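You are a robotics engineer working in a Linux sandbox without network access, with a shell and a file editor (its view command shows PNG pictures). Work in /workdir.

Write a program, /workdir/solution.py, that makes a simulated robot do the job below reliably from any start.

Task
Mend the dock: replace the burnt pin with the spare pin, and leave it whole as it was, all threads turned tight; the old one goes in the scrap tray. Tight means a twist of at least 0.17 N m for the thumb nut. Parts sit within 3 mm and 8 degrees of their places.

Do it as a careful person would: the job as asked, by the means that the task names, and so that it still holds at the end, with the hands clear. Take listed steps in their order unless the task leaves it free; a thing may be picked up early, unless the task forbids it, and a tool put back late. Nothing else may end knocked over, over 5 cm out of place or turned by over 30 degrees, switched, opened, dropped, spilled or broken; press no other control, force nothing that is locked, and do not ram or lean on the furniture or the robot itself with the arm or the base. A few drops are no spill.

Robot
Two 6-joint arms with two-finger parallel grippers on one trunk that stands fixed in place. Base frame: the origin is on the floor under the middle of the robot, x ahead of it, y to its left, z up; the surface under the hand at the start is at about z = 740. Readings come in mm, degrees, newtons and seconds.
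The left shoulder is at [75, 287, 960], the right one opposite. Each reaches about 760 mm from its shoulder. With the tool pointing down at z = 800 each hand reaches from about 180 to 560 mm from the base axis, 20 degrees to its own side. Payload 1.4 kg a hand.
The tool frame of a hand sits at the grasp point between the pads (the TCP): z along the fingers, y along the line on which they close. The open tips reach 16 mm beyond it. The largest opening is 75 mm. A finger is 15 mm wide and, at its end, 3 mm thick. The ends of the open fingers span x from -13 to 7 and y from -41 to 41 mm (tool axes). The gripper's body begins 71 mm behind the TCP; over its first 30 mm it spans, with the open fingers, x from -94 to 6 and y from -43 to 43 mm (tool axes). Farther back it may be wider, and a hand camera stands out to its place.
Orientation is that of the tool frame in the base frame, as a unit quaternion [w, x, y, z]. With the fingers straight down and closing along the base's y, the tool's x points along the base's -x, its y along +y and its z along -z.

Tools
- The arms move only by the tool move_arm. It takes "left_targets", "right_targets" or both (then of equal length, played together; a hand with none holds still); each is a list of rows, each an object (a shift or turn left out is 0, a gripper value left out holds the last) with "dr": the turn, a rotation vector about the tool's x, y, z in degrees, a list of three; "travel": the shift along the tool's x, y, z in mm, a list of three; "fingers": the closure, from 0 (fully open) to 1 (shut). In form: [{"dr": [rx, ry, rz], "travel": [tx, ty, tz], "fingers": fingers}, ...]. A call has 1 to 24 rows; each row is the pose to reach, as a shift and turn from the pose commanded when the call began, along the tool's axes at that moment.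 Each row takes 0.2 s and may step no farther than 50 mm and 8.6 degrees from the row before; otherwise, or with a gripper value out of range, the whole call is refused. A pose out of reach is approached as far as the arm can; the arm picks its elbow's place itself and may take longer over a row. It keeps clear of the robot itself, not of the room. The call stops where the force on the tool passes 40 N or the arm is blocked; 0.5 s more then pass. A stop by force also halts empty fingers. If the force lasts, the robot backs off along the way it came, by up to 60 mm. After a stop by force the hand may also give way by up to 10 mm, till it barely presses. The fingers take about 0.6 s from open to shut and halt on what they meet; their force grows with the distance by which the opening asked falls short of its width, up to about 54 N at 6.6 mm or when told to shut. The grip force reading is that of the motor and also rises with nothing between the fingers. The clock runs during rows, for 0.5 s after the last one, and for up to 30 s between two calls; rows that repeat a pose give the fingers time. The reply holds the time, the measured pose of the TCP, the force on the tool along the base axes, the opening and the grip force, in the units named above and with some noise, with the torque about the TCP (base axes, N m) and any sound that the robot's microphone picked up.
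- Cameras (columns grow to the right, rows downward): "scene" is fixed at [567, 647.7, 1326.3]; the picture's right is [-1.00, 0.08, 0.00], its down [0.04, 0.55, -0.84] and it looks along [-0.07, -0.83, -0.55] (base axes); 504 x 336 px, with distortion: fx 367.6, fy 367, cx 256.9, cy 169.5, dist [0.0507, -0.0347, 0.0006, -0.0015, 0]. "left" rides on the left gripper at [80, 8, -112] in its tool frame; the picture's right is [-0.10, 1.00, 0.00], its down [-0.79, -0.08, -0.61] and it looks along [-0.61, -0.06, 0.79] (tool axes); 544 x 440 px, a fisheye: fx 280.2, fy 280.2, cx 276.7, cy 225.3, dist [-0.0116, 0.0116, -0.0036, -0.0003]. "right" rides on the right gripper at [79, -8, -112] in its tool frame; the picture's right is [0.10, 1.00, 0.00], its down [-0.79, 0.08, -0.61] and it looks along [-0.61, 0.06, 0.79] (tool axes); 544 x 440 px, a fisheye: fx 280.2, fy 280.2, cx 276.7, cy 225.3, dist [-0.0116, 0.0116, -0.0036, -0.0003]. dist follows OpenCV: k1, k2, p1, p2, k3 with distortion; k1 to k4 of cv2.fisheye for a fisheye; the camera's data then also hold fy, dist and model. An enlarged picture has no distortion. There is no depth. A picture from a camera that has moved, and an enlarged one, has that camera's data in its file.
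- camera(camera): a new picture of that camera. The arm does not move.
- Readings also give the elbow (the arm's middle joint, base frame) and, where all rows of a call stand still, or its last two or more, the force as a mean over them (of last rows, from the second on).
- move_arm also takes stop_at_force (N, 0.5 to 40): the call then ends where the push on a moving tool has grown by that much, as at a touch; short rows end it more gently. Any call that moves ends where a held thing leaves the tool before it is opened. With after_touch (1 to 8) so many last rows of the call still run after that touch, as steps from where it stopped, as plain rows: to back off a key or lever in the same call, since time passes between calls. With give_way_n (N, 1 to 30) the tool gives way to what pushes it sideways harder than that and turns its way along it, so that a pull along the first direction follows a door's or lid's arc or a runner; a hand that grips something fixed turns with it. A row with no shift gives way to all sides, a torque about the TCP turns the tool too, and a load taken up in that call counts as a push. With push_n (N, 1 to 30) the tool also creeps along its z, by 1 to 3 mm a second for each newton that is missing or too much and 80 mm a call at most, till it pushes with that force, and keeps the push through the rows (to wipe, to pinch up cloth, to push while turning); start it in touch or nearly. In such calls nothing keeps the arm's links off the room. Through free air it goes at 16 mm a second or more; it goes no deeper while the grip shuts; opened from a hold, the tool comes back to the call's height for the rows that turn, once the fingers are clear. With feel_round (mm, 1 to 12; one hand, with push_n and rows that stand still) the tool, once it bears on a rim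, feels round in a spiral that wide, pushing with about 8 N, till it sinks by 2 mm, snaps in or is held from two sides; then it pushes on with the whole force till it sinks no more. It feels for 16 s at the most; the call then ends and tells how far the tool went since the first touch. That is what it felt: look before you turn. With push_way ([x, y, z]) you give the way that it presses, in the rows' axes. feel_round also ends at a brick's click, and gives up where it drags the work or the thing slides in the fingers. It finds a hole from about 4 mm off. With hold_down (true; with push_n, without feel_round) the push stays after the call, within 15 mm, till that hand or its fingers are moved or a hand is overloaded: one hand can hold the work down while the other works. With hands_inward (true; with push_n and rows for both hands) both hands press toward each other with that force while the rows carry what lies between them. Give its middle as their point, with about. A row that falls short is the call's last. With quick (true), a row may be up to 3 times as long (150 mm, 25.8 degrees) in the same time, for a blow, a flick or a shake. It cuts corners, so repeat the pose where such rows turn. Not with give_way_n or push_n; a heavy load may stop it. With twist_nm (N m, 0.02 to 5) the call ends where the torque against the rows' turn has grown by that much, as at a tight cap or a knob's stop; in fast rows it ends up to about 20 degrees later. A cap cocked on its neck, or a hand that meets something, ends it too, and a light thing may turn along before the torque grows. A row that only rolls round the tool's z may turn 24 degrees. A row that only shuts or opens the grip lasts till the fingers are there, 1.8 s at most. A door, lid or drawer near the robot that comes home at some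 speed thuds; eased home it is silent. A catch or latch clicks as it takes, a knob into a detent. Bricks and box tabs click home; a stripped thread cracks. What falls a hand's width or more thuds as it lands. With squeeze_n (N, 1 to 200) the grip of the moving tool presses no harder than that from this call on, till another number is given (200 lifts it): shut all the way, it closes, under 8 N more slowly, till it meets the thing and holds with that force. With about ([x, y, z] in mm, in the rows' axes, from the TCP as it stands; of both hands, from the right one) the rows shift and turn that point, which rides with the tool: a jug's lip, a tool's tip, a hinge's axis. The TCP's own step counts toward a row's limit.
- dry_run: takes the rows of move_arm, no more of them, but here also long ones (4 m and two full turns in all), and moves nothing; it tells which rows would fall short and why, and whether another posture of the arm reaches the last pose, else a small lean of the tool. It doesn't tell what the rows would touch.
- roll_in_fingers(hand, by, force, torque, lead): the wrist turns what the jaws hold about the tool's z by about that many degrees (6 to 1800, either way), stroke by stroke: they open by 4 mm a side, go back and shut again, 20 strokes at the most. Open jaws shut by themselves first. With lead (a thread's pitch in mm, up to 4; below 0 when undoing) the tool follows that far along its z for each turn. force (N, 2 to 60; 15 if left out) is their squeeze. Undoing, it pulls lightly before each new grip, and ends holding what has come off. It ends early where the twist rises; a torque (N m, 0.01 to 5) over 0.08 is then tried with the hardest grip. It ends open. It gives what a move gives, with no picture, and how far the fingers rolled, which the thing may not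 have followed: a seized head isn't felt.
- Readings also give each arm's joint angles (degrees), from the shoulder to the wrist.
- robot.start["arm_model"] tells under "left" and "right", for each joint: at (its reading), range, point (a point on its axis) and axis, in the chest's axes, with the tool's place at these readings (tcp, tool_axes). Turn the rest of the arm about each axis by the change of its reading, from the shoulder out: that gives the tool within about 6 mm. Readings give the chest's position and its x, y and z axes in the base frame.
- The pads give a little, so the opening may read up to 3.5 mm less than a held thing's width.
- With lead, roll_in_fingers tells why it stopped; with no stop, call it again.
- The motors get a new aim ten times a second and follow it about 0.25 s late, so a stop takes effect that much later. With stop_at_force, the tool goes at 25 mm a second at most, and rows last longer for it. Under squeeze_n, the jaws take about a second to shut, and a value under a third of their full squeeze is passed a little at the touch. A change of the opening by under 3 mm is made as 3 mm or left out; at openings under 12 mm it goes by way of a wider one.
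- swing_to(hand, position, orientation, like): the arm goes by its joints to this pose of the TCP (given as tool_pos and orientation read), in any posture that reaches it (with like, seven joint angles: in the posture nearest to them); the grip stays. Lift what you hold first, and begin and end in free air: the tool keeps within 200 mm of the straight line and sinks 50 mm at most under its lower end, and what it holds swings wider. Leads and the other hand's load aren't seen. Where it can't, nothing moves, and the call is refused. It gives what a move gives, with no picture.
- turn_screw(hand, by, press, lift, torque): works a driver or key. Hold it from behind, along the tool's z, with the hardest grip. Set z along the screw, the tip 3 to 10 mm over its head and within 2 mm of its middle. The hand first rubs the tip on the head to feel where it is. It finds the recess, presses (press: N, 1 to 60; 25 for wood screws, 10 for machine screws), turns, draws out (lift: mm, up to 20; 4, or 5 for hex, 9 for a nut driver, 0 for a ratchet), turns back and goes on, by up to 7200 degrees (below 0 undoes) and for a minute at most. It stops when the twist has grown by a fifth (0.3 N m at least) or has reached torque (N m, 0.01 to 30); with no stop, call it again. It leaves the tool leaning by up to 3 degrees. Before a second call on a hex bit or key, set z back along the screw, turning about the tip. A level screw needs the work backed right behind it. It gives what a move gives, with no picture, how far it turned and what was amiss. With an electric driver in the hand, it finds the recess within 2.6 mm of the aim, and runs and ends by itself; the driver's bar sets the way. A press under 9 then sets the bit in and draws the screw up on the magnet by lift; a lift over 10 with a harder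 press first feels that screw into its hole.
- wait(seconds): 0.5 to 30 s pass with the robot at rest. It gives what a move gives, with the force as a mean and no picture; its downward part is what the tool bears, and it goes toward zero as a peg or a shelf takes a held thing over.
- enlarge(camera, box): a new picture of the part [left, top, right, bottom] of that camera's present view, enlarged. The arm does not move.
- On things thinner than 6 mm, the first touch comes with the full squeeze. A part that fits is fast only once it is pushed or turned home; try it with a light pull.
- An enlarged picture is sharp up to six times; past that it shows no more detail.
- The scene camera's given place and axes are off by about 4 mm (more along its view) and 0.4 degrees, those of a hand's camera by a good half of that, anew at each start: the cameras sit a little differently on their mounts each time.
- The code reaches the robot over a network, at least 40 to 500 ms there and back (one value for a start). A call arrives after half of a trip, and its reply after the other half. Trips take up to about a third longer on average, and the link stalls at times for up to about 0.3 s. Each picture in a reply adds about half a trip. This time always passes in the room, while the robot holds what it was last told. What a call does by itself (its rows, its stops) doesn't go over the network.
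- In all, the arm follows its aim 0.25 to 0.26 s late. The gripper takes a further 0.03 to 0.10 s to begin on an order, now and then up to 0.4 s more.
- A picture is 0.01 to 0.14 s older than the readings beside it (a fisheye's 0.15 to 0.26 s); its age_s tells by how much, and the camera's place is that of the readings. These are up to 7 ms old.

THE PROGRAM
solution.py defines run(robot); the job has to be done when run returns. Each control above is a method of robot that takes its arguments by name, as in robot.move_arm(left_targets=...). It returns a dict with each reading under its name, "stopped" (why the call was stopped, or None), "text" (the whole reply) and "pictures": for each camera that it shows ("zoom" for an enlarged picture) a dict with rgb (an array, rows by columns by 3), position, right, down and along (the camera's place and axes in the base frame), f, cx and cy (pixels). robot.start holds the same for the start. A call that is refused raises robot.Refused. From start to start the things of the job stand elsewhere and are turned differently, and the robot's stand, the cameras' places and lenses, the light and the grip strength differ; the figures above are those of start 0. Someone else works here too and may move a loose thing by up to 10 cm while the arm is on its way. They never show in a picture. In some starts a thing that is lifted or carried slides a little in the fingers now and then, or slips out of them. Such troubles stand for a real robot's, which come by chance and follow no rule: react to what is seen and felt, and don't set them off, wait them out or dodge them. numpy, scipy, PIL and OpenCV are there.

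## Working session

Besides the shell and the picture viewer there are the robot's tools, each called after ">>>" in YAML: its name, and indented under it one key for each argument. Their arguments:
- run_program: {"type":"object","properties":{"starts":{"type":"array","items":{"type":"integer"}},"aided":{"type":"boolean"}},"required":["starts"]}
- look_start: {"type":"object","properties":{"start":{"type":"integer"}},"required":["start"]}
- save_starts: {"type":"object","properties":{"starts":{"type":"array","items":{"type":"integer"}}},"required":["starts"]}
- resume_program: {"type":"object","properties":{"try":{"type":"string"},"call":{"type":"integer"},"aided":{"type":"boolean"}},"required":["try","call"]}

Start 0 reads:
clock: 0.0
left_tool_pos: [264.2, 77.9, 992.1]
left_orientation: [0.01, 0.002, 1.0, -0.007]
left_wrist_force: [-1.6, 0.2, 0.7]
left_ft_torque: [-0.02, -0.04, -0.02]
left_width: 75.0
left_finger_force: 0.1
left_joint angles: [41.9, 12.2, 0.0, 88.1, 78.3, 90.1, 41.7]
left_elbow: [117.0, 249.0, 1218.2]
right_tool_pos: [312.6, -236.0, 991.4]
right_orientation: [-0.009, 0.0, 1.0, 0.002]
right_wrist_force: [1.0, 0.4, -0.2]
right_ft_torque: [0.01, -0.01, -0.01]
right_width: 75.0
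right_finger_force: 0.1
right_joint angles: [12.0, 7.8, 0.0, 93.9, 79.3, 89.6, 11.9]
right_elbow: [114.0, -288.0, 1222.1]
chest position: [-0.1, -0.1, 960.1]
chest axes: [[1.0, -0.0004, 0.0], [0.0004, 1.0, 0.0], [0.0, 0.0, 1.0]]
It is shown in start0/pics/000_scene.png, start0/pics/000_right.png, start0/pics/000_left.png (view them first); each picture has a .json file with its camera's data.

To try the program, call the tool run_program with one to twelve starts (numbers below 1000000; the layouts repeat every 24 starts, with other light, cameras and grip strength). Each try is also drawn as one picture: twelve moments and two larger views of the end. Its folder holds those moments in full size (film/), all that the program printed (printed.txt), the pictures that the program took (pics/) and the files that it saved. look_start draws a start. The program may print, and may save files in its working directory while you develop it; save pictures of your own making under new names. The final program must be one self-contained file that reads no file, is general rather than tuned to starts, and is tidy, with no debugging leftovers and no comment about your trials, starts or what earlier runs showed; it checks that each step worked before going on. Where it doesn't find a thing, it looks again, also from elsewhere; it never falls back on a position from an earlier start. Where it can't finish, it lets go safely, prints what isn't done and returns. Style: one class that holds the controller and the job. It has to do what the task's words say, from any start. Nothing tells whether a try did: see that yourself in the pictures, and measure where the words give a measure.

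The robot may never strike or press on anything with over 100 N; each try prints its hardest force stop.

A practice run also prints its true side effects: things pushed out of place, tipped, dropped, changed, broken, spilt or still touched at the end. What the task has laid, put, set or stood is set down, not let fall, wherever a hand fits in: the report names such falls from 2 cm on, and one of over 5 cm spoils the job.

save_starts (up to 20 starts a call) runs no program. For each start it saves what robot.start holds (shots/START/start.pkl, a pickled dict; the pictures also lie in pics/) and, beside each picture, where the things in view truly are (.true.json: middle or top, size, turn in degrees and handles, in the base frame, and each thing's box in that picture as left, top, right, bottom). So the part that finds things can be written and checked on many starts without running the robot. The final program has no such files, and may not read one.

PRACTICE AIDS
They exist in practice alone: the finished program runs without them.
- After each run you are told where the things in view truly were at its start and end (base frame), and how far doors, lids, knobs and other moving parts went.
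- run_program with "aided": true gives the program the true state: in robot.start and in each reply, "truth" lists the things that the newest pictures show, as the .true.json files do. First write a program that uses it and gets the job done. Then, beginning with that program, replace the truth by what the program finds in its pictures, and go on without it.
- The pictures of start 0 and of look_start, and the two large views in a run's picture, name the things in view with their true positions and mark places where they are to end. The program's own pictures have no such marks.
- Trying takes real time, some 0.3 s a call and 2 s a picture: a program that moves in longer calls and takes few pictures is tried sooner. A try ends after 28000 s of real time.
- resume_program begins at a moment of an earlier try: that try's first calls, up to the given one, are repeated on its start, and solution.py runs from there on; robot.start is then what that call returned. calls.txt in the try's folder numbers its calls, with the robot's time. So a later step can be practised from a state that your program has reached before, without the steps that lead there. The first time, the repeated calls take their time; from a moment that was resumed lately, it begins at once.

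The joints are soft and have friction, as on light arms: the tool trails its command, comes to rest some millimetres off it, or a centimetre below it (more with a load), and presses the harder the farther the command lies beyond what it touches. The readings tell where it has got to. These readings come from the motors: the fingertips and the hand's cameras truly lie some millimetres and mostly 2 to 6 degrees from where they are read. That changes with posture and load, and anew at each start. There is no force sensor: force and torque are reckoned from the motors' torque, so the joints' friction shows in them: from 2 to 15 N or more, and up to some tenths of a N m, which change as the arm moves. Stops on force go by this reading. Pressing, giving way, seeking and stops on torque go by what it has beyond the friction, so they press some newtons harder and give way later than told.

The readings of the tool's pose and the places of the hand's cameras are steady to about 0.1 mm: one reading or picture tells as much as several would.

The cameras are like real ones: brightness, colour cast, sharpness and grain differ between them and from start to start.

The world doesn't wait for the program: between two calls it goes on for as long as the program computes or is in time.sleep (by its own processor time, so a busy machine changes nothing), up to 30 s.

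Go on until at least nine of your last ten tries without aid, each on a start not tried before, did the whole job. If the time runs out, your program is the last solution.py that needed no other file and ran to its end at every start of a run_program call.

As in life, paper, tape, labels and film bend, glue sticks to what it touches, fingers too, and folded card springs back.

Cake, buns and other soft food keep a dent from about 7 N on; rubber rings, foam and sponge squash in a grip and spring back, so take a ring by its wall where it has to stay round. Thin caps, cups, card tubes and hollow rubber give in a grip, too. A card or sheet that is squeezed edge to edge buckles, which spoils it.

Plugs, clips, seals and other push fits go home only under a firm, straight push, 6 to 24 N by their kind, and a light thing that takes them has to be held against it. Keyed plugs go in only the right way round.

```bash
cd /workdir; ls -laR . | head -50; cat start0/pics/*.json; nproc; free -g; python3 -V
```

```text
.:
total 16
drwxr-xr-x  4 agent agent 4096 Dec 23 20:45 .
drwxr-xr-x 22 root  root  4096 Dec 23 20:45 ..
drwxr-xr-x  2 agent agent 4096 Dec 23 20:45 pics
drwxr-xr-x  3 agent agent 4096 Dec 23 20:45 start0

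./pics:
total 8
drwxr-xr-x 2 agent agent 4096 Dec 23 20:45 .
drwxr-xr-x 4 agent agent 4096 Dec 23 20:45 ..

./start0:
total 12
drwxr-xr-x 3 agent agent 4096 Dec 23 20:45 .
drwxr-xr-x 4 agent agent 4096 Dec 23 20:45 ..
drwxr-xr-x 2 agent agent 4096 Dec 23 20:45 pics

./start0/pics:
total 848
drwxr-xr-x 2 agent agent   4096 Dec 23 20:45 .
drwxr-xr-x 3 agent agent   4096 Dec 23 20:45 ..
-rw-r--r-- 1 agent agent    275 Jan  1  1970 000_left.json
-rw-r--r-- 1 agent agent 242813 Jan  1  1970 000_left.png
-rw-r--r-- 1 agent agent    274 Jan  1  1970 000_right.json
-rw-r--r-- 1 agent agent 315279 Jan  1  1970 000_right.png
-rw-r--r-- 1 agent agent    275 Jan  1  1970 000_scene.json
-rw-r--r-- 1 agent agent 283876 Jan  1  1970 000_scene.png
{"position": [183.2, 86.6, 1102.5], "right": [0.1001, 0.9949, -0.0115], "down": [0.7743, -0.0706, 0.6289], "along": [0.6249, -0.0719, -0.7774], "f": 280.2, "cx": 276.7, "cy": 225.3, "fy": 280.2, "dist": [-0.0116, 0.0116, -0.0036, -0.0003], "model": "fisheye", "age_s": 0.223}{"position": [234.7, -245.0, 1104.0], "right": [-0.0984, 0.9951, 0.0049], "down": [0.7969, 0.0759, 0.5992], "along": [0.5959, 0.063, -0.8006], "f": 280.2, "cx": 276.7, "cy": 225.3, "fy": 280.2, "dist": [-0.0116, 0.0116, -0.0036, -0.0003], "model": "fisheye", "age_s": 0.178}{"position": [567.0, 647.7, 1326.3], "right": [-0.9969, 0.0788, 0.0], "down": [0.0432, 0.5467, -0.8362], "along": [-0.0659, -0.8336, -0.5485], "f": 367.6, "cx": 256.9, "cy": 169.5, "fy": 367.0, "dist": [0.0507, -0.0347, 0.0006, -0.0015, 0], "model": "radial", "age_s": 0.049}2
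               total        used        free      shared  buff/cache   available
Mem:               3           0           3           0           0           3
Swap:              0           0           0
Python 3.13.15
```

View /workdir/start0/pics/000_scene.png

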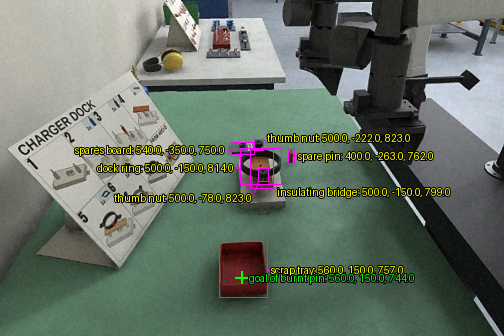

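View /workdir/start0/pics/000_right.png

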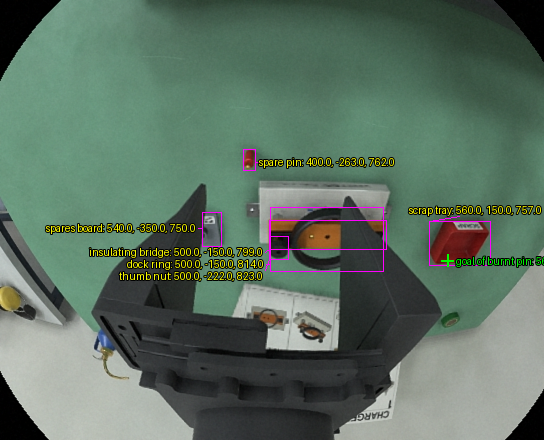

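View /workdir/start0/pics/000_left.png

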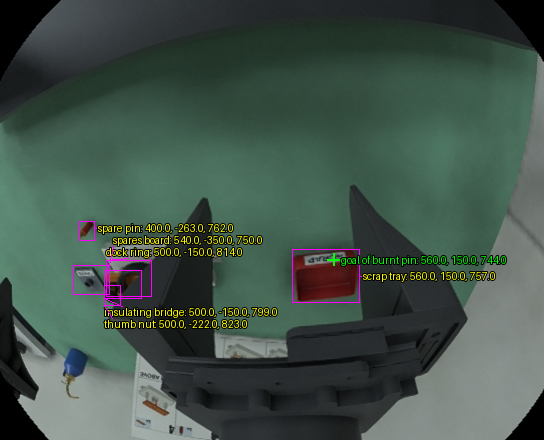

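>>> save_starts:
  starts: [0,1,2,3,4,5,6,7,8,9,10,11]

```text
shots/0: start.pkl, pics/000_scene.true.json, pics/000_right.true.json, pics/000_left.true.json
shots/1: start.pkl, pics/000_scene.true.json, pics/000_right.true.json, pics/000_left.true.json
shots/2: start.pkl, pics/000_scene.true.json, pics/000_right.true.json, pics/000_left.true.json
shots/3: start.pkl, pics/000_scene.true.json, pics/000_right.true.json, pics/000_left.true.json
shots/4: start.pkl, pics/000_scene.true.json, pics/000_right.true.json, pics/000_left.true.json
shots/5: start.pkl, pics/000_scene.true.json, pics/000_right.true.json, pics/000_left.true.json
shots/6: start.pkl, pics/000_scene.true.json, pics/000_right.true.json, pics/000_left.true.json
shots/7: start.pkl, pics/000_scene.true.json, pics/000_right.true.json, pics/000_left.true.json
shots/8: start.pkl, pics/000_scene.true.json, pics/000_right.true.json, pics/000_left.true.json
shots/9: start.pkl, pics/000_scene.true.json, pics/000_right.true.json, pics/000_left.true.json
shots/10: start.pkl, pics/000_scene.true.json, pics/000_right.true.json, pics/000_left.true.json
shots/11: start.pkl, pics/000_scene.true.json, pics/000_right.true.json, pics/000_left.true.json
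```

```bash
cd /workdir; cat > solution.py <<'EOF'
import numpy as np
def run(robot):
    s = robot.start
    for k,v in s.items():
        if k!='pictures': print(k, v)
    print(dir(robot))
    for box in ([0,60,210,280],[10,120,110,200],[90,80,190,160],[60,180,160,260],[120,130,210,210],[215,125,315,225],[200,230,290,310]):
        r = robot.enlarge(camera='scene', box=box)
        print(r['text'], {k:(v.keys(), v['rgb'].shape) for k,v in r['pictures'].items()})
    for box in ([230,160,410,290],[190,130,290,260],[220,270,370,360]):
        r = robot.enlarge(camera='right', box=box)
        print(r['text'], {k:(v.keys(), v['rgb'].shape) for k,v in r['pictures'].items()})
EOF
```

```text
(no output)
```

>>> run_program:
  starts: [0]
  aided: true

```text
start 0: the program ran to its end; ended at 2 s after 10 calls; force stops 0; side effects: none; picture: runs/002_start0/film.png
truly, at the start (base frame, mm): spare pin middle [400.0, -263.0, 762.0], turned 66.0 degrees; insulating bridge middle [500.0, -150.0, 799.0], turned -90.0 degrees; dock ring middle [500.0, -150.0, 814.0], turned -90.0 degrees; thumb nut middle [500.0, -78.0, 823.0], turned -90.0 degrees; thumb nut middle [500.0, -222.0, 823.0], turned -90.0 degrees; dock scrap top [560.0, 150.0, 744.0], turned -90.0 degrees; spares board middle [540.0, -350.0, 750.0], turned -90.0 degrees; scrap tray middle [560.0, 150.0, 757.0], turned -90.0 degrees
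truly, at the end (base frame, mm): spare pin middle [400.0, -263.0, 762.0], turned 66.0 degrees; insulating bridge middle [500.0, -150.0, 799.0], turned -90.0 degrees; dock ring middle [500.0, -150.0, 814.0], turned -90.0 degrees; thumb nut middle [500.0, -78.0, 823.0], turned -90.0 degrees; thumb nut middle [500.0, -222.0, 823.0], turned -90.0 degrees; dock scrap top [560.0, 150.0, 744.0], turned -90.0 degrees; spares board middle [540.0, -350.0, 750.0], turned -90.0 degrees; scrap tray middle [560.0, 150.0, 757.0], turned -90.0 degrees
 0.0], [79.6, -295.8, 0.0], [114.4, -288.4, 261.6], [361.0, -236.1, 270.8], [398.4, -228.2, 196.2], [359.2, -236.3, 161.6]], 'axis': [[0.0, 0.0, 1.0], [-0.2075, 0.9782, 0.0], [0.0, 0.0, 0.0], [-0.2075, 0.9782, 0.0], [-0.2075, 0.9782, 0.0], [-0.9781, -0.2075, 0.017], [-0.0181, 0.0033, -0.9998]], 'slides': [False, False, False, False, False, False, False], 'tcp': [312.8, -235.9, 31.4], 'tool_axes': [[-0.9998, -0.0004, 0.0181], [-0.0004, 1.0, 0.0033], [-0.0181, 0.0033, -0.9998]]}}
['Refused', '__class__', '__delattr__', '__dict__', '__dir__', '__doc__', '__eq__', '__firstlineno__', '__format__', '__ge__', '__getattr__', '__getattribute__', '__getstate__', '__gt__', '__hash__', '__init__', '__init_subclass__', '__le__', '__lt__', '__module__', '__ne__', '__new__', '__reduce__', '__reduce_ex__', '__repr__', '__setattr__', '__sizeof__', '__static_attributes__', '__str__', '__subclasshook__', '__weakref__', '_answer', '_n', 'start']
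1.51 times; it has an f, cx and cy of its own {'zoom': (dict_keys(['position', 'right', 'down', 'along', 'f', 'cx', 'cy', 'age_s', 'rgb']), (332, 504, 3))}
4.18 times; it has an f, cx and cy of its own {'zoom': (dict_keys(['position', 'right', 'down', 'along', 'f', 'cx', 'cy', 'age_s', 'rgb']), (332, 504, 3))}
4.16 times; it has an f, cx and cy of its own {'zoom': (dict_keys(['position', 'right', 'down', 'along', 'f', 'cx', 'cy', 'age_s', 'rgb']), (332, 504, 3))}
4.16 times; it has an f, cx and cy of its own {'zoom': (dict_keys(['position', 'right', 'down', 'along', 'f', 'cx', 'cy', 'age_s', 'rgb']), (332, 504, 3))}
4.15 times; it has an f, cx and cy of its own {'zoom': (dict_keys(['position', 'right', 'down', 'along', 'f', 'cx', 'cy', 'age_s', 'rgb']), (332, 504, 3))}
3.32 times; it has an f, cx and cy of its own {'zoom': (dict_keys(['position', 'right', 'down', 'along', 'f', 'cx', 'cy', 'age_s', 'rgb']), (332, 504, 3))}
4.18 times; it has an f, cx and cy of its own {'zoom': (dict_keys(['position', 'right', 'down', 'along', 'f', 'cx', 'cy', 'age_s', 'rgb']), (332, 504, 3))}
2.78 times; it has an f, cx and cy of its own {'zoom': (dict_keys(['position', 'right', 'down', 'along', 'f', 'cx', 'cy', 'age_s', 'rgb']), (544, 544, 3))}
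3.91 times; it has an f, cx and cy of its own {'zoom': (dict_keys(['position', 'right', 'down', 'along', 'f', 'cx', 'cy', 'age_s', 'rgb']), (544, 544, 3))}
3.23 times; it has an f, cx and cy of its own {'zoom': (dict_keys(['position', 'right', 'down', 'along', 'f', 'cx', 'cy', 'age_s', 'rgb']), (544, 544, 3))}
```

```bash
cd /workdir; ls -R runs | head -80; cat runs/002_start0/printed.txt | cut -c1-3500; cat runs/002_start0/calls.txt; cat shots/0/pics/000_scene.true.json
```

```text
runs:
002_start0

runs/002_start0:
calls.txt
film
film.png
pics
printed.txt
solution.py

runs/002_start0/film:
00_0s.png
01_0s.png
02_0s.png
03_0s.png
04_0s.png
05_0s.png
06_2s.png
07_2s.png
08_2s.png
09_2s.png
10_2s.png
11_2s.png

runs/002_start0/pics:
000_left.json
000_left.png
000_right.json
000_right.png
000_scene.json
000_scene.png
001_zoom.json
001_zoom.png
002_zoom.json
002_zoom.png
003_zoom.json
003_zoom.png
004_zoom.json
004_zoom.png
005_zoom.json
005_zoom.png
006_zoom.json
006_zoom.png
007_zoom.json
007_zoom.png
008_zoom.json
008_zoom.png
009_zoom.json
009_zoom.png
010_zoom.json
010_zoom.png
stopped None
text clock: 0.0
left_tool_pos: [264.2, 77.9, 992.1]
left_orientation: [0.01, 0.002, 1.0, -0.007]
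left_wrist_force: [-1.6, 0.2, 0.7]
left_ft_torque: [-0.02, -0.04, -0.02]
left_width: 75.0
left_finger_force: 0.1
left_joint angles: [41.9, 12.2, 0.0, 88.1, 78.3, 90.1, 41.7]
left_elbow: [117.0, 249.0, 1218.2]
right_tool_pos: [312.6, -236.0, 991.4]
right_orientation: [-0.009, 0.0, 1.0, 0.002]
right_wrist_force: [1.0, 0.4, -0.2]
right_ft_torque: [0.01, -0.01, -0.01]
right_width: 75.0
right_finger_force: 0.1
right_joint angles: [12.0, 7.8, 0.0, 93.9, 79.3, 89.6, 11.9]
right_elbow: [114.0, -288.0, 1222.1]
chest position: [-0.1, -0.1, 960.1]
chest axes: [[1.0, -0.0004, 0.0], [0.0004, 1.0, 0.0], [0.0, 0.0, 1.0]]
clock 0.0
left_tool_pos [264.2, 77.9, 992.1]
left_orientation [0.01, 0.002, 1.0, -0.007]
left_wrist_force [-1.6, 0.2, 0.7]
left_ft_torque [-0.02, -0.04, -0.02]
left_width 75.0
left_finger_force 0.1
left_joint angles [41.9, 12.2, 0.0, 88.1, 78.3, 90.1, 41.7]
left_elbow [117.0, 249.0, 1218.2]
right_tool_pos [312.6, -236.0, 991.4]
right_orientation [-0.009, 0.0, 1.0, 0.002]
right_wrist_force [1.0, 0.4, -0.2]
right_ft_torque [0.01, -0.01, -0.01]
right_width 75.0
right_finger_force 0.1
right_joint angles [12.0, 7.8, 0.0, 93.9, 79.3, 89.6, 11.9]
right_elbow [114.0, -288.0, 1222.1]
chest position [-0.1, -0.1, 960.1]
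chest axes [[1.0, -0.0004, 0.0], [0.0004, 1.0, 0.0], [0.0, 0.0, 1.0]]
truth [{'name': 'spare pin', 'centre': [400.0, -263.0, 762.0], 'size': [14.0, 14.0, 44.0], 'yaw': 66.0, 'tilt': 0, 'foot_top_z': [740.0, 784.0]}, {'name': 'insulating bridge', 'centre': [500.0, -150.0, 799.0], 'size': [172.0, 48.0, 10.0], 'yaw': -90.0, 'tilt': 0, 'foot_top_z': [794.0, 804.0]}, {'name': 'dock ring', 'centre': [500.0, -150.0, 814.0], 'size': [168.0, 108.0, 19.0], 'yaw': -90.0, 'tilt': 0, 'foot_top_z': [804.0, 823.0]}, {'name': 'thumb nut', 'centre': [500.0, -78.0, 823.0], 'size': [25.0, 25.0, 25.0], 'yaw': -90.0, 'tilt': 0, 'foot_top_z': [810.0, 835.0]}, {'name': 'thumb nut', 'centre': [500.0, -222.0, 823.0], 'size': [25.0, 25.0, 25.0], 'yaw': -90.0, 'tilt': 0, 'foot_top_z': [810.0, 835.0]}, {'name': 'dock scrap', 'top': [560.0, 150.0, 744.0], 'size': [104.0, 84.0], 'yaw': -90.0}, {'name': 'spares board', 'centre': [540.0, -350.0, 750.0], 'size': [60.0, 70.0, 20.0], 'yaw': -90.0, 'tilt': 0, 'foot_top_z': [740.0, 760.0]}, {'name': 'scrap tray', 'centre': [560.0, 150.0, 757.0], 'size': [110.0, 90.0, 35.0], 'yaw': -90.0, 'tilt': 0, 'foot_top_z': [740.0, 775.0]}]
arm_model {'left': {'at': [41.92, 12.23, 0.0, 88.1, 78.33, 90.14, 41.75], 'range': [[-148.0, 173.0], [-88.0, 118.0], [0.0, 0.0], [2.0, 175.0], [-88.0, 88.0], [2.0, 178.0], [-118.0, 118.0]], 'point': [[60.0, 300.0, -40.9], [74.9, 286.6, 0.0], [74.9, 286.6, 0.0], [116.5, 249.2, 258.0], [303.8, 81.0, 273.1], [334.5, 53.5, 200.0], [305.8, 79.4, 163.8]], 'axis': [[0.0, 0.0, -1.0], [0.6681, 0.744, 0.0], [0.0, 0.0, 0.0], [0.6681, 0.744, 0.0], [0.6681, 0.744, 0.0], [0.7438, -0.668, 0.0233], [-0.019, 0.0138, 0.9997]], 'slides': [False, False, False, False, False, False, False], 'tcp': [264.3, 77.7, 32.0], 'tool_axes': [[-0.9998, 0.0029, -0.019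], [0.0031, 0.9999, -0.0137], [0.019, -0.0138, -0.9997]]}, 'right': {'at': [11.98, 7.76, 0.0, 93.89, 79.32, 89.6, 11.95], 'range': [[-148.0, 173.0], [-88.0, 118.0], [0.0, 0.0], [2.0, 175.0], [-88.0, 88.0], [2.0, 178.0], [-118.0, 118.0]], 'point': [[60.0, -300.0, -40.9], [79.6, -295.8, 0.0], [79.6, -295.8, 0.0], [114.4, -288.4, 261.6], [361.0, -236.1, 270.8], [398.4, -228.2, 196.2], [359.2, -236.3, 161.6]], 'axis': [[0.0, 0.0, 1.0], [-0.2075, 0.9782, 0.0], [0.0, 0.0, 0.0], [-0.2075, 0.9782, 0.0], [-0.2075, 0.9782, 0.0], [-0.9781, -0.2075, 0.017], [-0.0181, 0.0033, -0.9998]], 'slides': [False, False, False, False, False, False, False], 'tcp': [312.8, -235.9, 31.4], 'tool_axes': [[-0.9998, -0.0004, 0.0181], [-0.0004, 1.0, 0.0033], [-0.0181, 0.0033, -0.9998]]}}
['Refused', '__class__', '__delattr__', '__dict__', '__dir__', '__doc__', '__eq__', '__firstlineno__', '__format__', '__ge__', '__getattr__', '__getattribute__', '__getstate__', '__gt__', '__hash__', '__init__', '__init_subclass__', '__le__', '__lt__', '__module__', '__ne__', '__new__', '__reduce__', '__reduce_ex__', '__repr__', '__setattr__', '__sizeof__', '__static_attributes__', '__str__', '__subclasshook__', '__weakref__', '_answer', '_n', 'start']
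1.51 times; it has an f, cx and cy of its own {'zoom': (dict_keys(['position', 'right', 'down', 'along', 'f', 'cx', 'cy', 'age_s', 'rgb']), (332, 504, 3))}
4.18 times; it has an f, cx and cy of its own {'zoom': (dict_keys(['position', 'right', 'down', 'along', 'f', 'cx', 'cy', 'age_s', 'rgb']), (332, 504, 3))}
4.16 times; it has an f, cx and cy of its own {'zoom': (dict_keys(['position', 'right', 'down', 'along', 'f', 'cx', 'cy', 'age_s', 'rgb']), (332, 504, 3))}
4.16 times; it has an f, cx and cy of its own {'zoom': (dict_keys(['position', 'right', 'down', 'along', 'f', 'cx', 'cy', 'age_s', 'rgb']), (332, 504, 3))}
4.15 times; it has an f, cx and cy of its own {'zoom': (dict_keys(['position', 'right', 'down', 'along', 'f', 'cx', 'cy', 'age_s', 'rgb']), (332, 504, 3))}
3.32 times; it has an f, cx and cy of its own {'zoom': (dict_keys(['position', 'right', 'down', 'along', 'f', 'cx', 'cy', 'age_s', 'rgb']), (332, 504, 3))}
4.18 times; it has an f, cx and cy of its own {'zoom': (dict_keys(['position', 'right', 'down', 'along', 'f', 'cx', 'cy', 'age_s', 'rgb']), (332, 504, 3))}
2.78 times; it has an f, cx and cy of its own {'zoom': (dict_keys(['position', 'right', 'down', 'along', 'f', 'cx', 'cy', 'age_s', 'rgb']), (544, 544, 3))}
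3.91 times; it has an f, cx and cy of its own {'zoom': (dict_keys(['position', 'right', 'down', 'along', 'f', 'cx', 'cy', 'age_s', 'rgb']), (544, 544, 3))}
3.23 times; it has an f, cx and cy of its own {'zoom': (dict_keys(['position', 'right', 'down', 'along', 'f', 'cx', 'cy', 'age_s', 'rgb']), (544, 544, 3))}
1 0.1 s enlarge
2 0.2 s enlarge
3 0.4 s enlarge
4 0.5 s enlarge
5 0.7 s enlarge
6 0.8 s enlarge
7 1.0 s enlarge
8 1.1 s enlarge
9 1.3 s enlarge
10 1.4 s enlarge
{"time_s": 0.0, "things": [{"name": "spare pin", "centre": [400.0, -263.0, 762.0], "size": [14.0, 14.0, 44.0], "yaw": 66.0, "tilt": 0, "foot_top_z": [740.0, 784.0], "box": [288, 149, 294, 163]}, {"name": "insulating bridge", "centre": [500.0, -150.0, 799.0], "size": [172.0, 48.0, 10.0], "yaw": -90.0, "tilt": 0, "foot_top_z": [794.0, 804.0], "box": [250, 149, 273, 188]}, {"name": "dock ring", "centre": [500.0, -150.0, 814.0], "size": [168.0, 108.0, 19.0], "yaw": -90.0, "tilt": 0, "foot_top_z": [804.0, 823.0], "box": [240, 148, 281, 184]}, {"name": "thumb nut", "centre": [500.0, -78.0, 823.0], "size": [25.0, 25.0, 25.0], "yaw": -90.0, "tilt": 0, "foot_top_z": [810.0, 835.0], "box": [258, 168, 268, 181]}, {"name": "thumb nut", "centre": [500.0, -222.0, 823.0], "size": [25.0, 25.0, 25.0], "yaw": -90.0, "tilt": 0, "foot_top_z": [810.0, 835.0], "box": [254, 139, 263, 150]}, {"name": "dock scrap", "top": [560.0, 150.0, 744.0], "size": [104.0, 84.0], "yaw": -90.0}, {"name": "spares board", "centre": [540.0, -350.0, 750.0], "size": [60.0, 70.0, 20.0], "yaw": -90.0, "tilt": 0, "foot_top_z": [740.0, 760.0], "box": [231, 142, 254, 154]}, {"name": "scrap tray", "centre": [560.0, 150.0, 757.0], "size": [110.0, 90.0, 35.0], "yaw": -90.0, "tilt": 0, "foot_top_z": [740.0, 775.0], "box": [219, 241, 267, 297]}]}
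```

View /workdir/runs/002_start0/film.png

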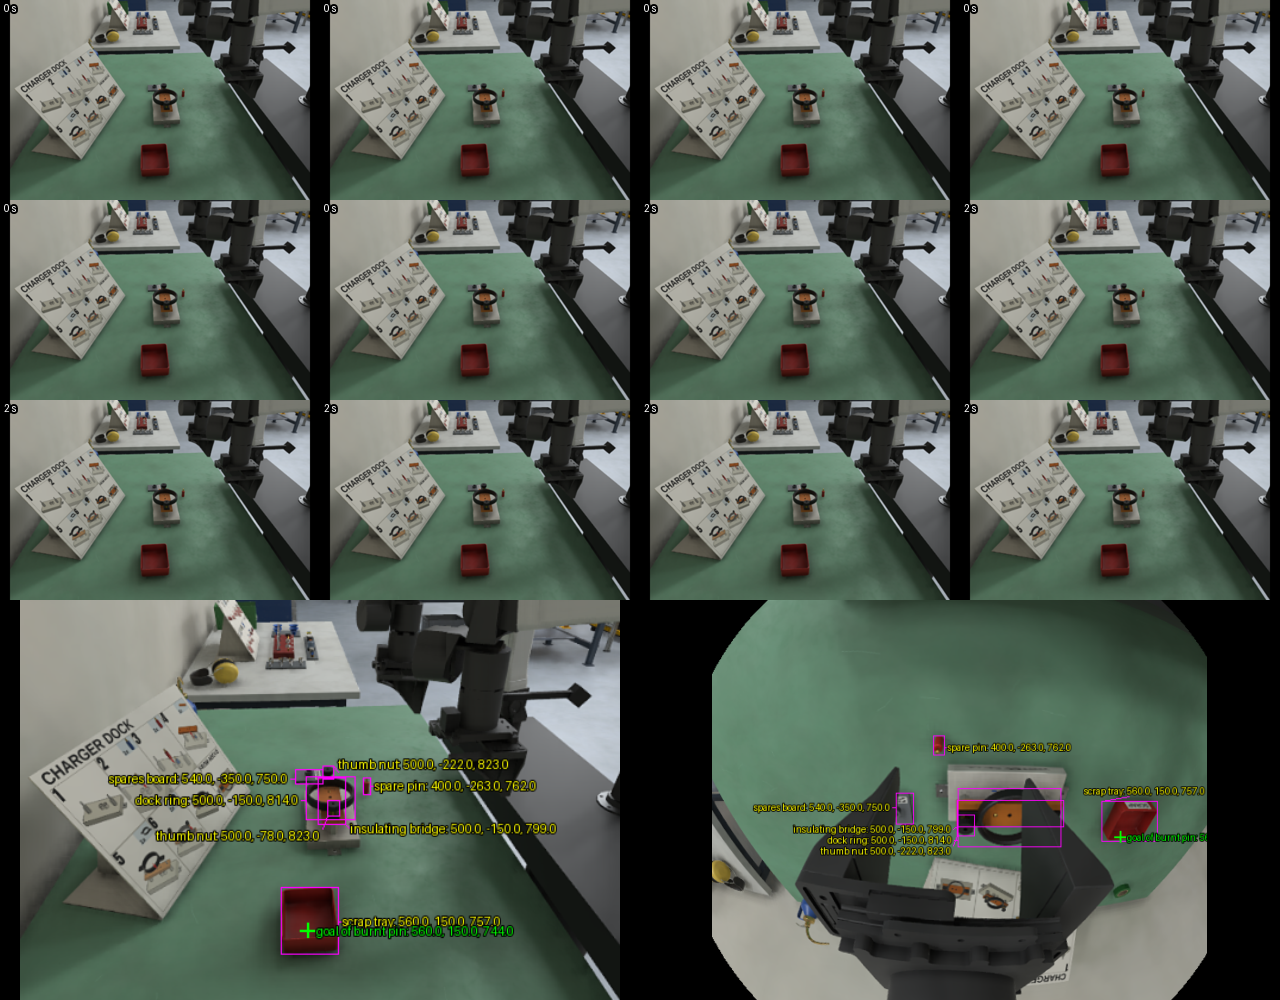

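```bash
cd /workdir; cat > mont.py <<'EOF'
import sys, cv2, numpy as np
def mont(files, out, cols=3, size=None, label=True):
    ims=[cv2.imread(f) if isinstance(f,str) else f for f in files]
    h=max(i.shape[0] for i in ims); w=max(i.shape[1] for i in ims)
    rows=(len(ims)+cols-1)//cols
    M=np.zeros((rows*h,cols*w,3),np.uint8)
    for k,i in enumerate(ims):
        i=i.copy()
        if label and isinstance(files[k],str):
            cv2.putText(i,'/'.join(files[k].split('/')[-3::2])[-34:],(3,14),0,0.45,(0,255,255),1)
        M[k//cols*h:k//cols*h+i.shape[0],k%cols*w:k%cols*w+i.shape[1]]=i
    if size: M=cv2.resize(M,None,fx=size,fy=size,interpolation=cv2.INTER_AREA if size<1 else cv2.INTER_CUBIC)
    cv2.imwrite(out,M)
if __name__=='__main__':
    mont(sys.argv[4:],sys.argv[1],int(sys.argv[2]),float(sys.argv[3]))
EOF
P=runs/002_start0/pics; python3 mont.py /tmp/a.png 3 1 $P/00[1-6]_zoom.png;  python3 mont.py /tmp/b.png 3 1 $P/00[8-9]_zoom.png $P/010_zoom.png; python3 mont.py /tmp/c.png 3 1 shots/{0,1,2,3,4,5,6,7,8,9,10,11}/pics/000_scene.png
```

```text
(no output)
```

View /tmp/a.png

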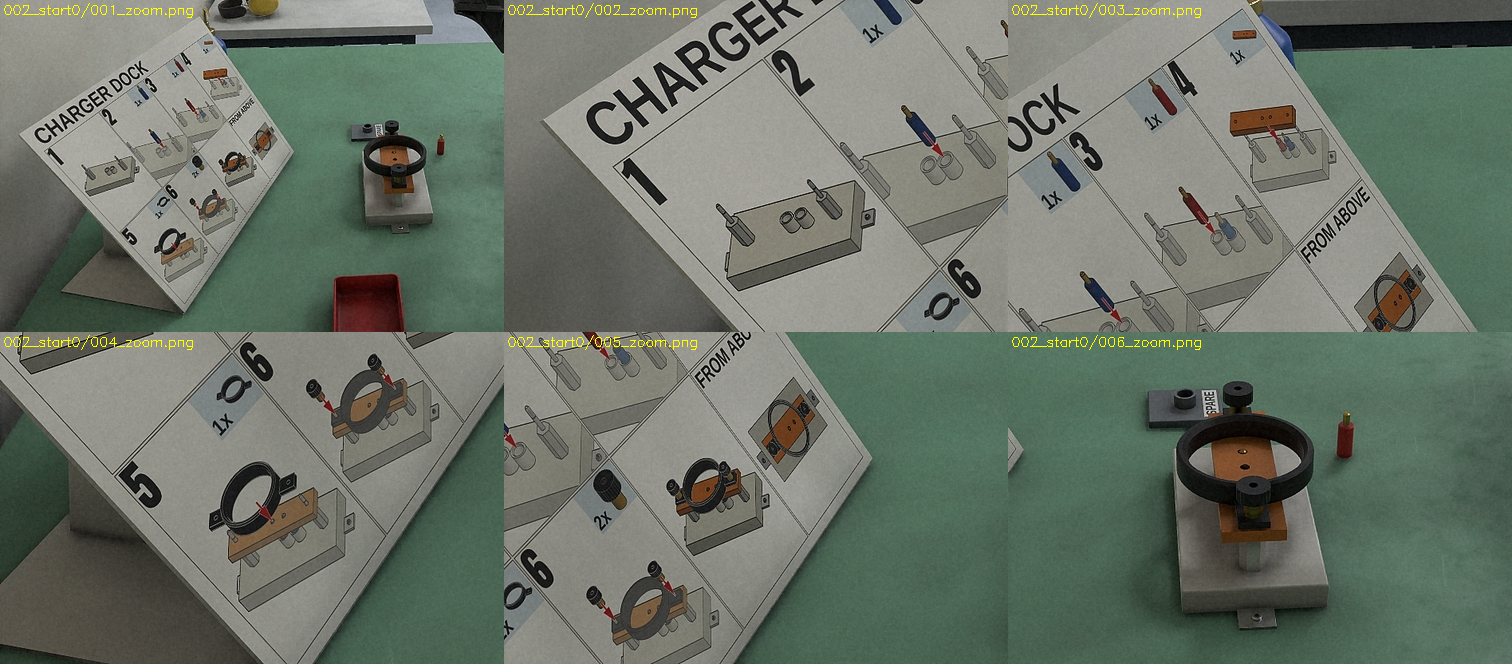

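View /tmp/b.png

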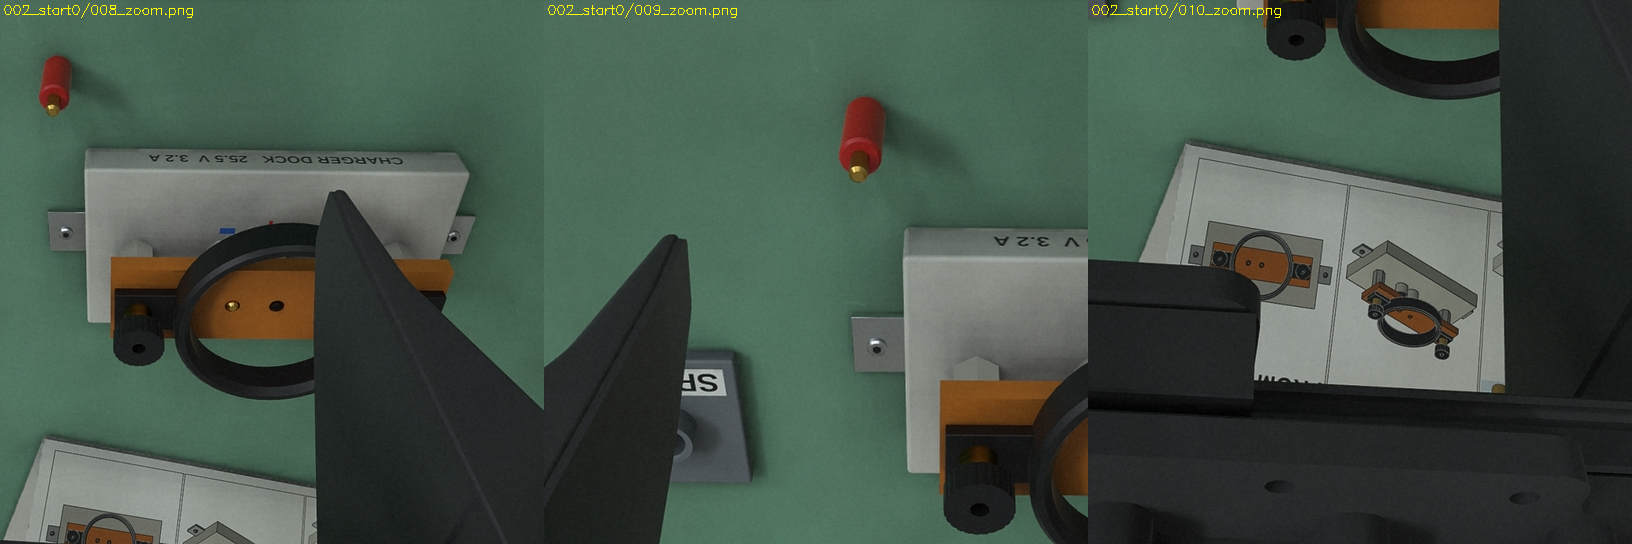

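View /tmp/c.png

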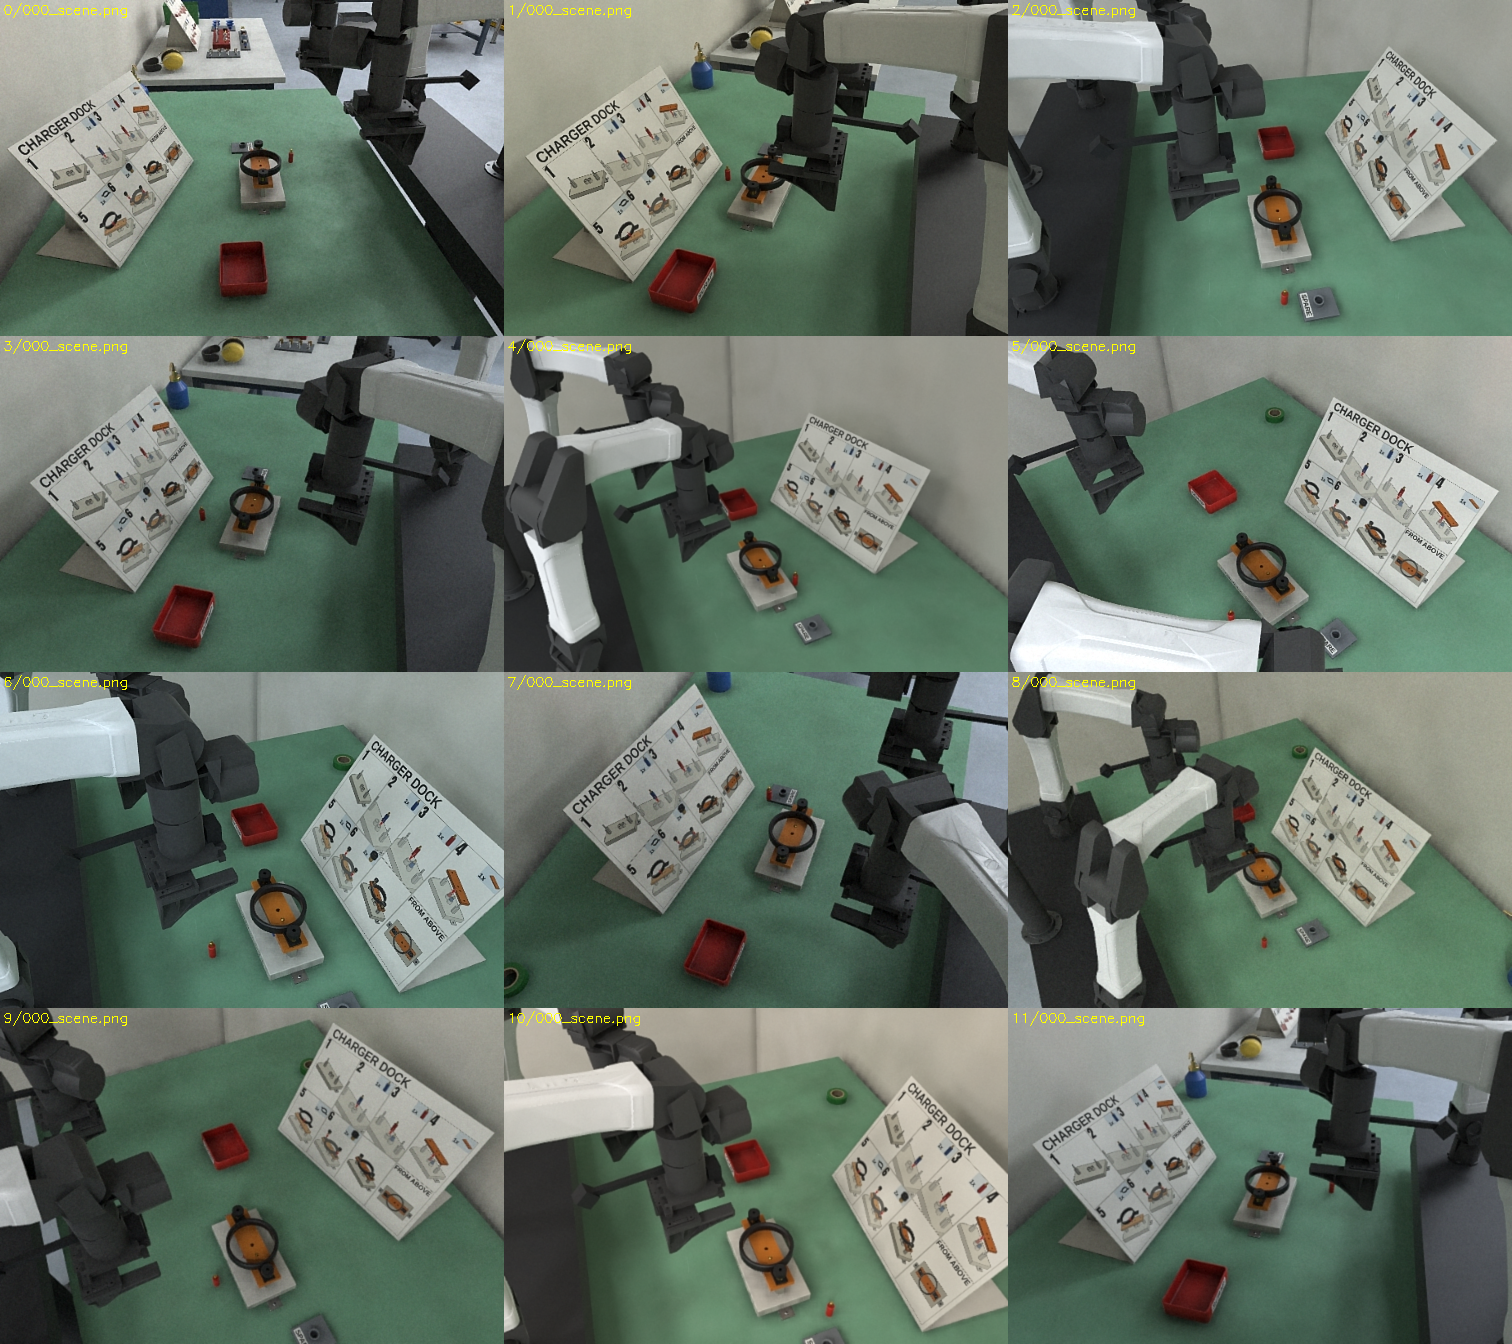

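```bash
cd /workdir; cat > /tmp/t.py <<'EOF'
import json,pickle,glob
for s in range(12):
    d=pickle.load(open(f'shots/{s}/start.pkl','rb'))
    th={}
    for c in ('scene','left','right'):
        for t in json.load(open(f'shots/{s}/pics/000_{c}.true.json'))['things']:
            th[(t['name'],tuple(t.get('centre',t.get('top'))))]=t
    print('==',s,'L',d['left_tool_pos'],'R',d['right_tool_pos'],'chest',d['chest position'],d['chest axes'][0],'cam',d['pictures']['scene']['position'], d['pictures']['scene']['f'], d['pictures']['right']['f'],d['pictures']['right']['cx'],d['pictures']['right']['cy'])
    print('   ','; '.join(f"{k[0]} {list(k[1])} {t['yaw']}" for k,t in sorted(th.items()) if k[0]!='dock scrap'))
print({k:v for k,v in d['pictures']['right'].items() if k!='rgb'})
EOF
python3 /tmp/t.py; python3 mont.py /tmp/c.png 4 0.8 shots/{0,1,2,3,4,5,6,7,8,9,10,11}/pics/000_right.png
```

```text
== 0 L [264.2, 77.9, 992.1] R [312.6, -236.0, 991.4] chest [-0.1, -0.1, 960.1] [1.0, -0.0004, 0.0] cam [ 567.   647.7 1326.3] 367.6 280.2 276.7 225.3
    dock ring [500.0, -150.0, 814.0] -90.0; insulating bridge [500.0, -150.0, 799.0] -90.0; scrap tray [560.0, 150.0, 757.0] -90.0; spare pin [400.0, -263.0, 762.0] 66.0; spares board [540.0, -350.0, 750.0] -90.0; thumb nut [500.0, -222.0, 823.0] -90.0; thumb nut [500.0, -78.0, 823.0] -90.0
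== 1 L [309.0, 125.6, 991.2] R [299.9, -147.7, 990.9] chest [-0.0, 0.1, 959.9] [1.0, -0.0004, 0.0] cam [ 253.9  632.8 1388.3] 409.5 280.2 276.7 225.3
    dock ring [500.0, -100.0, 814.0] -90.0; insulating bridge [500.0, -100.0, 799.0] -90.0; scrap tray [560.0, 200.0, 757.0] -90.0; spare pin [610.0, -138.0, 762.0] 161.0; spares board [540.0, -300.0, 750.0] -90.0; thumb nut [500.0, -172.0, 823.0] -90.0; thumb nut [500.0, -28.0, 823.0] -90.0
== 2 L [267.9, 59.5, 991.3] R [307.6, -247.8, 991.0] chest [0.0, 0.1, 960.0] [1.0, -0.0004, 0.0] cam [ 369.  -684.4 1433.8] 372.5 280.2 276.7 225.3
    dock ring [500.0, -150.0, 814.0] -90.0; insulating bridge [500.0, -150.0, 799.0] -90.0; scrap tray [560.0, 150.0, 757.0] -90.0; spare pin [476.0, -332.0, 762.0] 45.0; spares board [540.0, -350.0, 750.0] -90.0; thumb nut [500.0, -222.0, 823.0] -90.0; thumb nut [500.0, -78.0, 823.0] -90.0
== 3 L [269.3, 50.9, 991.3] R [228.7, -495.4, 992.0] chest [-0.1, -0.1, 959.9] [1.0, -0.0004, 0.0] cam [ 321.   549.6 1448. ] 395.6 280.2 276.7 225.3
    dock ring [500.0, -150.0, 814.0] -90.0; insulating bridge [500.0, -150.0, 799.0] -90.0; scrap tray [560.0, 150.0, 757.0] -90.0; spare pin [627.0, -136.0, 762.0] 33.0; spares board [540.0, -350.0, 750.0] -90.0; thumb nut [500.0, -222.0, 823.0] -90.0; thumb nut [500.0, -78.0, 823.0] -90.0
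== 4 L [262.3, 74.0, 1026.6] R [288.9, -167.7, 991.0] chest [0.1, 0.1, 960.1] [1.0, -0.0004, 0.0] cam [ 154.8 -843.5 1598.3] 447.7 280.2 276.7 225.3
    dock ring [500.0, -100.0, 814.0] -90.0; insulating bridge [500.0, -100.0, 799.0] -90.0; scrap tray [560.0, 200.0, 757.0] -90.0; spare pin [572.0, -157.0, 762.0] -40.0; spares board [540.0, -300.0, 750.0] -90.0; thumb nut [500.0, -172.0, 823.0] -90.0; thumb nut [500.0, -28.0, 823.0] -90.0
== 5 L [263.8, 75.6, 991.0] R [230.2, -496.8, 989.7] chest [-0.1, -0.0, 959.9] [1.0, -0.0004, 0.0] cam [ 166.  -605.5 1613.9] 447.7 280.2 276.7 225.3
    dock ring [500.0, -150.0, 814.0] -90.0; insulating bridge [500.0, -150.0, 799.0] -90.0; scrap tray [560.0, 150.0, 757.0] -90.0; spare pin [392.0, -189.0, 762.0] -45.0; spares board [540.0, -350.0, 750.0] -90.0; thumb nut [500.0, -222.0, 823.0] -90.0; thumb nut [500.0, -78.0, 823.0] -90.0
== 6 L [274.0, 20.7, 991.6] R [287.1, -271.8, 1016.8] chest [-0.0, 0.1, 960.0] [1.0, -0.0004, 0.0] cam [ 279.9 -662.5 1475.7] 433.7 280.2 276.7 225.3
    dock ring [500.0, -200.0, 814.0] -90.0; insulating bridge [500.0, -200.0, 799.0] -90.0; scrap tray [560.0, 100.0, 757.0] -90.0; spare pin [362.0, -212.0, 762.0] -6.0; spares board [540.0, -400.0, 750.0] -90.0; thumb nut [500.0, -272.0, 823.0] -90.0; thumb nut [500.0, -128.0, 823.0] -90.0
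== 7 L [272.3, -13.0, 992.3] R [269.1, -289.2, 1033.6] chest [-0.0, -0.1, 960.1] [1.0, -0.0004, 0.0] cam [ 367.   318.9 1566.2] 425.8 280.2 276.7 225.3
    dock ring [500.0, -250.0, 814.0] -90.0; insulating bridge [500.0, -250.0, 799.0] -90.0; scrap tray [560.0, 50.0, 757.0] -90.0; spare pin [601.0, -380.0, 770.0] 129.0; spares board [572.0, -407.0, 750.0] -89.0; thumb nut [500.0, -322.0, 823.0] -90.0; thumb nut [500.0, -178.0, 823.0] -90.0
== 8 L [297.2, 157.1, 990.9] R [300.1, -151.9, 1030.1] chest [0.3, -0.0, 960.1] [1.0, -0.0004, 0.0] cam [ 145.3 -731.8 1771.4] 447.7 280.2 276.7 225.3
    dock ring [500.0, -50.0, 814.0] -90.0; insulating bridge [500.0, -50.0, 799.0] -90.0; scrap tray [560.0, 250.0, 757.0] -90.0; spare pin [414.0, -224.0, 762.0] 175.0; spares board [540.0, -250.0, 750.0] -90.0; thumb nut [500.0, -122.0, 823.0] -90.0; thumb nut [500.0, 22.0, 823.0] -90.0
== 9 L [274.4, 6.7, 991.5] R [279.7, -279.0, 990.9] chest [-0.1, -0.1, 960.0] [1.0, 0.0, 0.0] cam [ 397.8 -587.4 1590.2] 414.2 280.2 276.7 225.3
    dock ring [550.0, -250.0, 814.0] -90.0; insulating bridge [550.0, -250.0, 799.0] -90.0; scrap tray [610.0, 50.0, 757.0] -90.0; spare pin [458.0, -272.0, 762.0] 112.0; spares board [590.0, -450.0, 750.0] -90.0; thumb nut [550.0, -322.0, 823.0] -90.0; thumb nut [550.0, -178.0, 823.0] -90.0
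== 10 L [272.5, 11.5, 991.7] R [322.6, -228.1, 990.8] chest [0.1, -0.0, 960.1] [1.0, -0.0004, 0.0] cam [ 319.7 -667.6 1521.5] 435.1 280.2 276.7 225.3
    dock ring [500.0, -200.0, 814.0] -90.0; insulating bridge [500.0, -200.0, 799.0] -90.0; scrap tray [560.0, 100.0, 757.0] -90.0; spare pin [576.0, -341.0, 762.0] 45.0; spares board [540.0, -400.0, 750.0] -90.0; thumb nut [500.0, -272.0, 823.0] -90.0; thumb nut [500.0, -128.0, 823.0] -90.0
== 11 L [272.3, 39.2, 991.3] R [324.9, -224.0, 990.9] chest [-0.1, 0.1, 959.9] [1.0, -0.0004, 0.0] cam [ 306.8  588.9 1384.4] 395.6 280.2 276.7 225.3
    dock ring [500.0, -150.0, 814.0] -90.0; insulating bridge [500.0, -150.0, 799.0] -90.0; scrap tray [560.0, 150.0, 757.0] -90.0; spare pin [351.0, -240.0, 762.0] -164.0; spares board [540.0, -350.0, 750.0] -90.0; thumb nut [500.0, -222.0, 823.0] -90.0; thumb nut [500.0, -78.0, 823.0] -90.0
{'position': array([ 244.9, -233.1, 1102.2]), 'right': array([-0.0959,  0.9954,  0.0077]), 'down': array([0.7877, 0.0712, 0.6119]), 'along': array([ 0.6086,  0.0647, -0.7909]), 'f': 280.2, 'cx': 276.7, 'cy': 225.3, 'fy': 280.2, 'dist': array([-0.0116,  0.0116, -0.0036, -0.0003]), 'model': 'fisheye', 'age_s': 0.167}
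```

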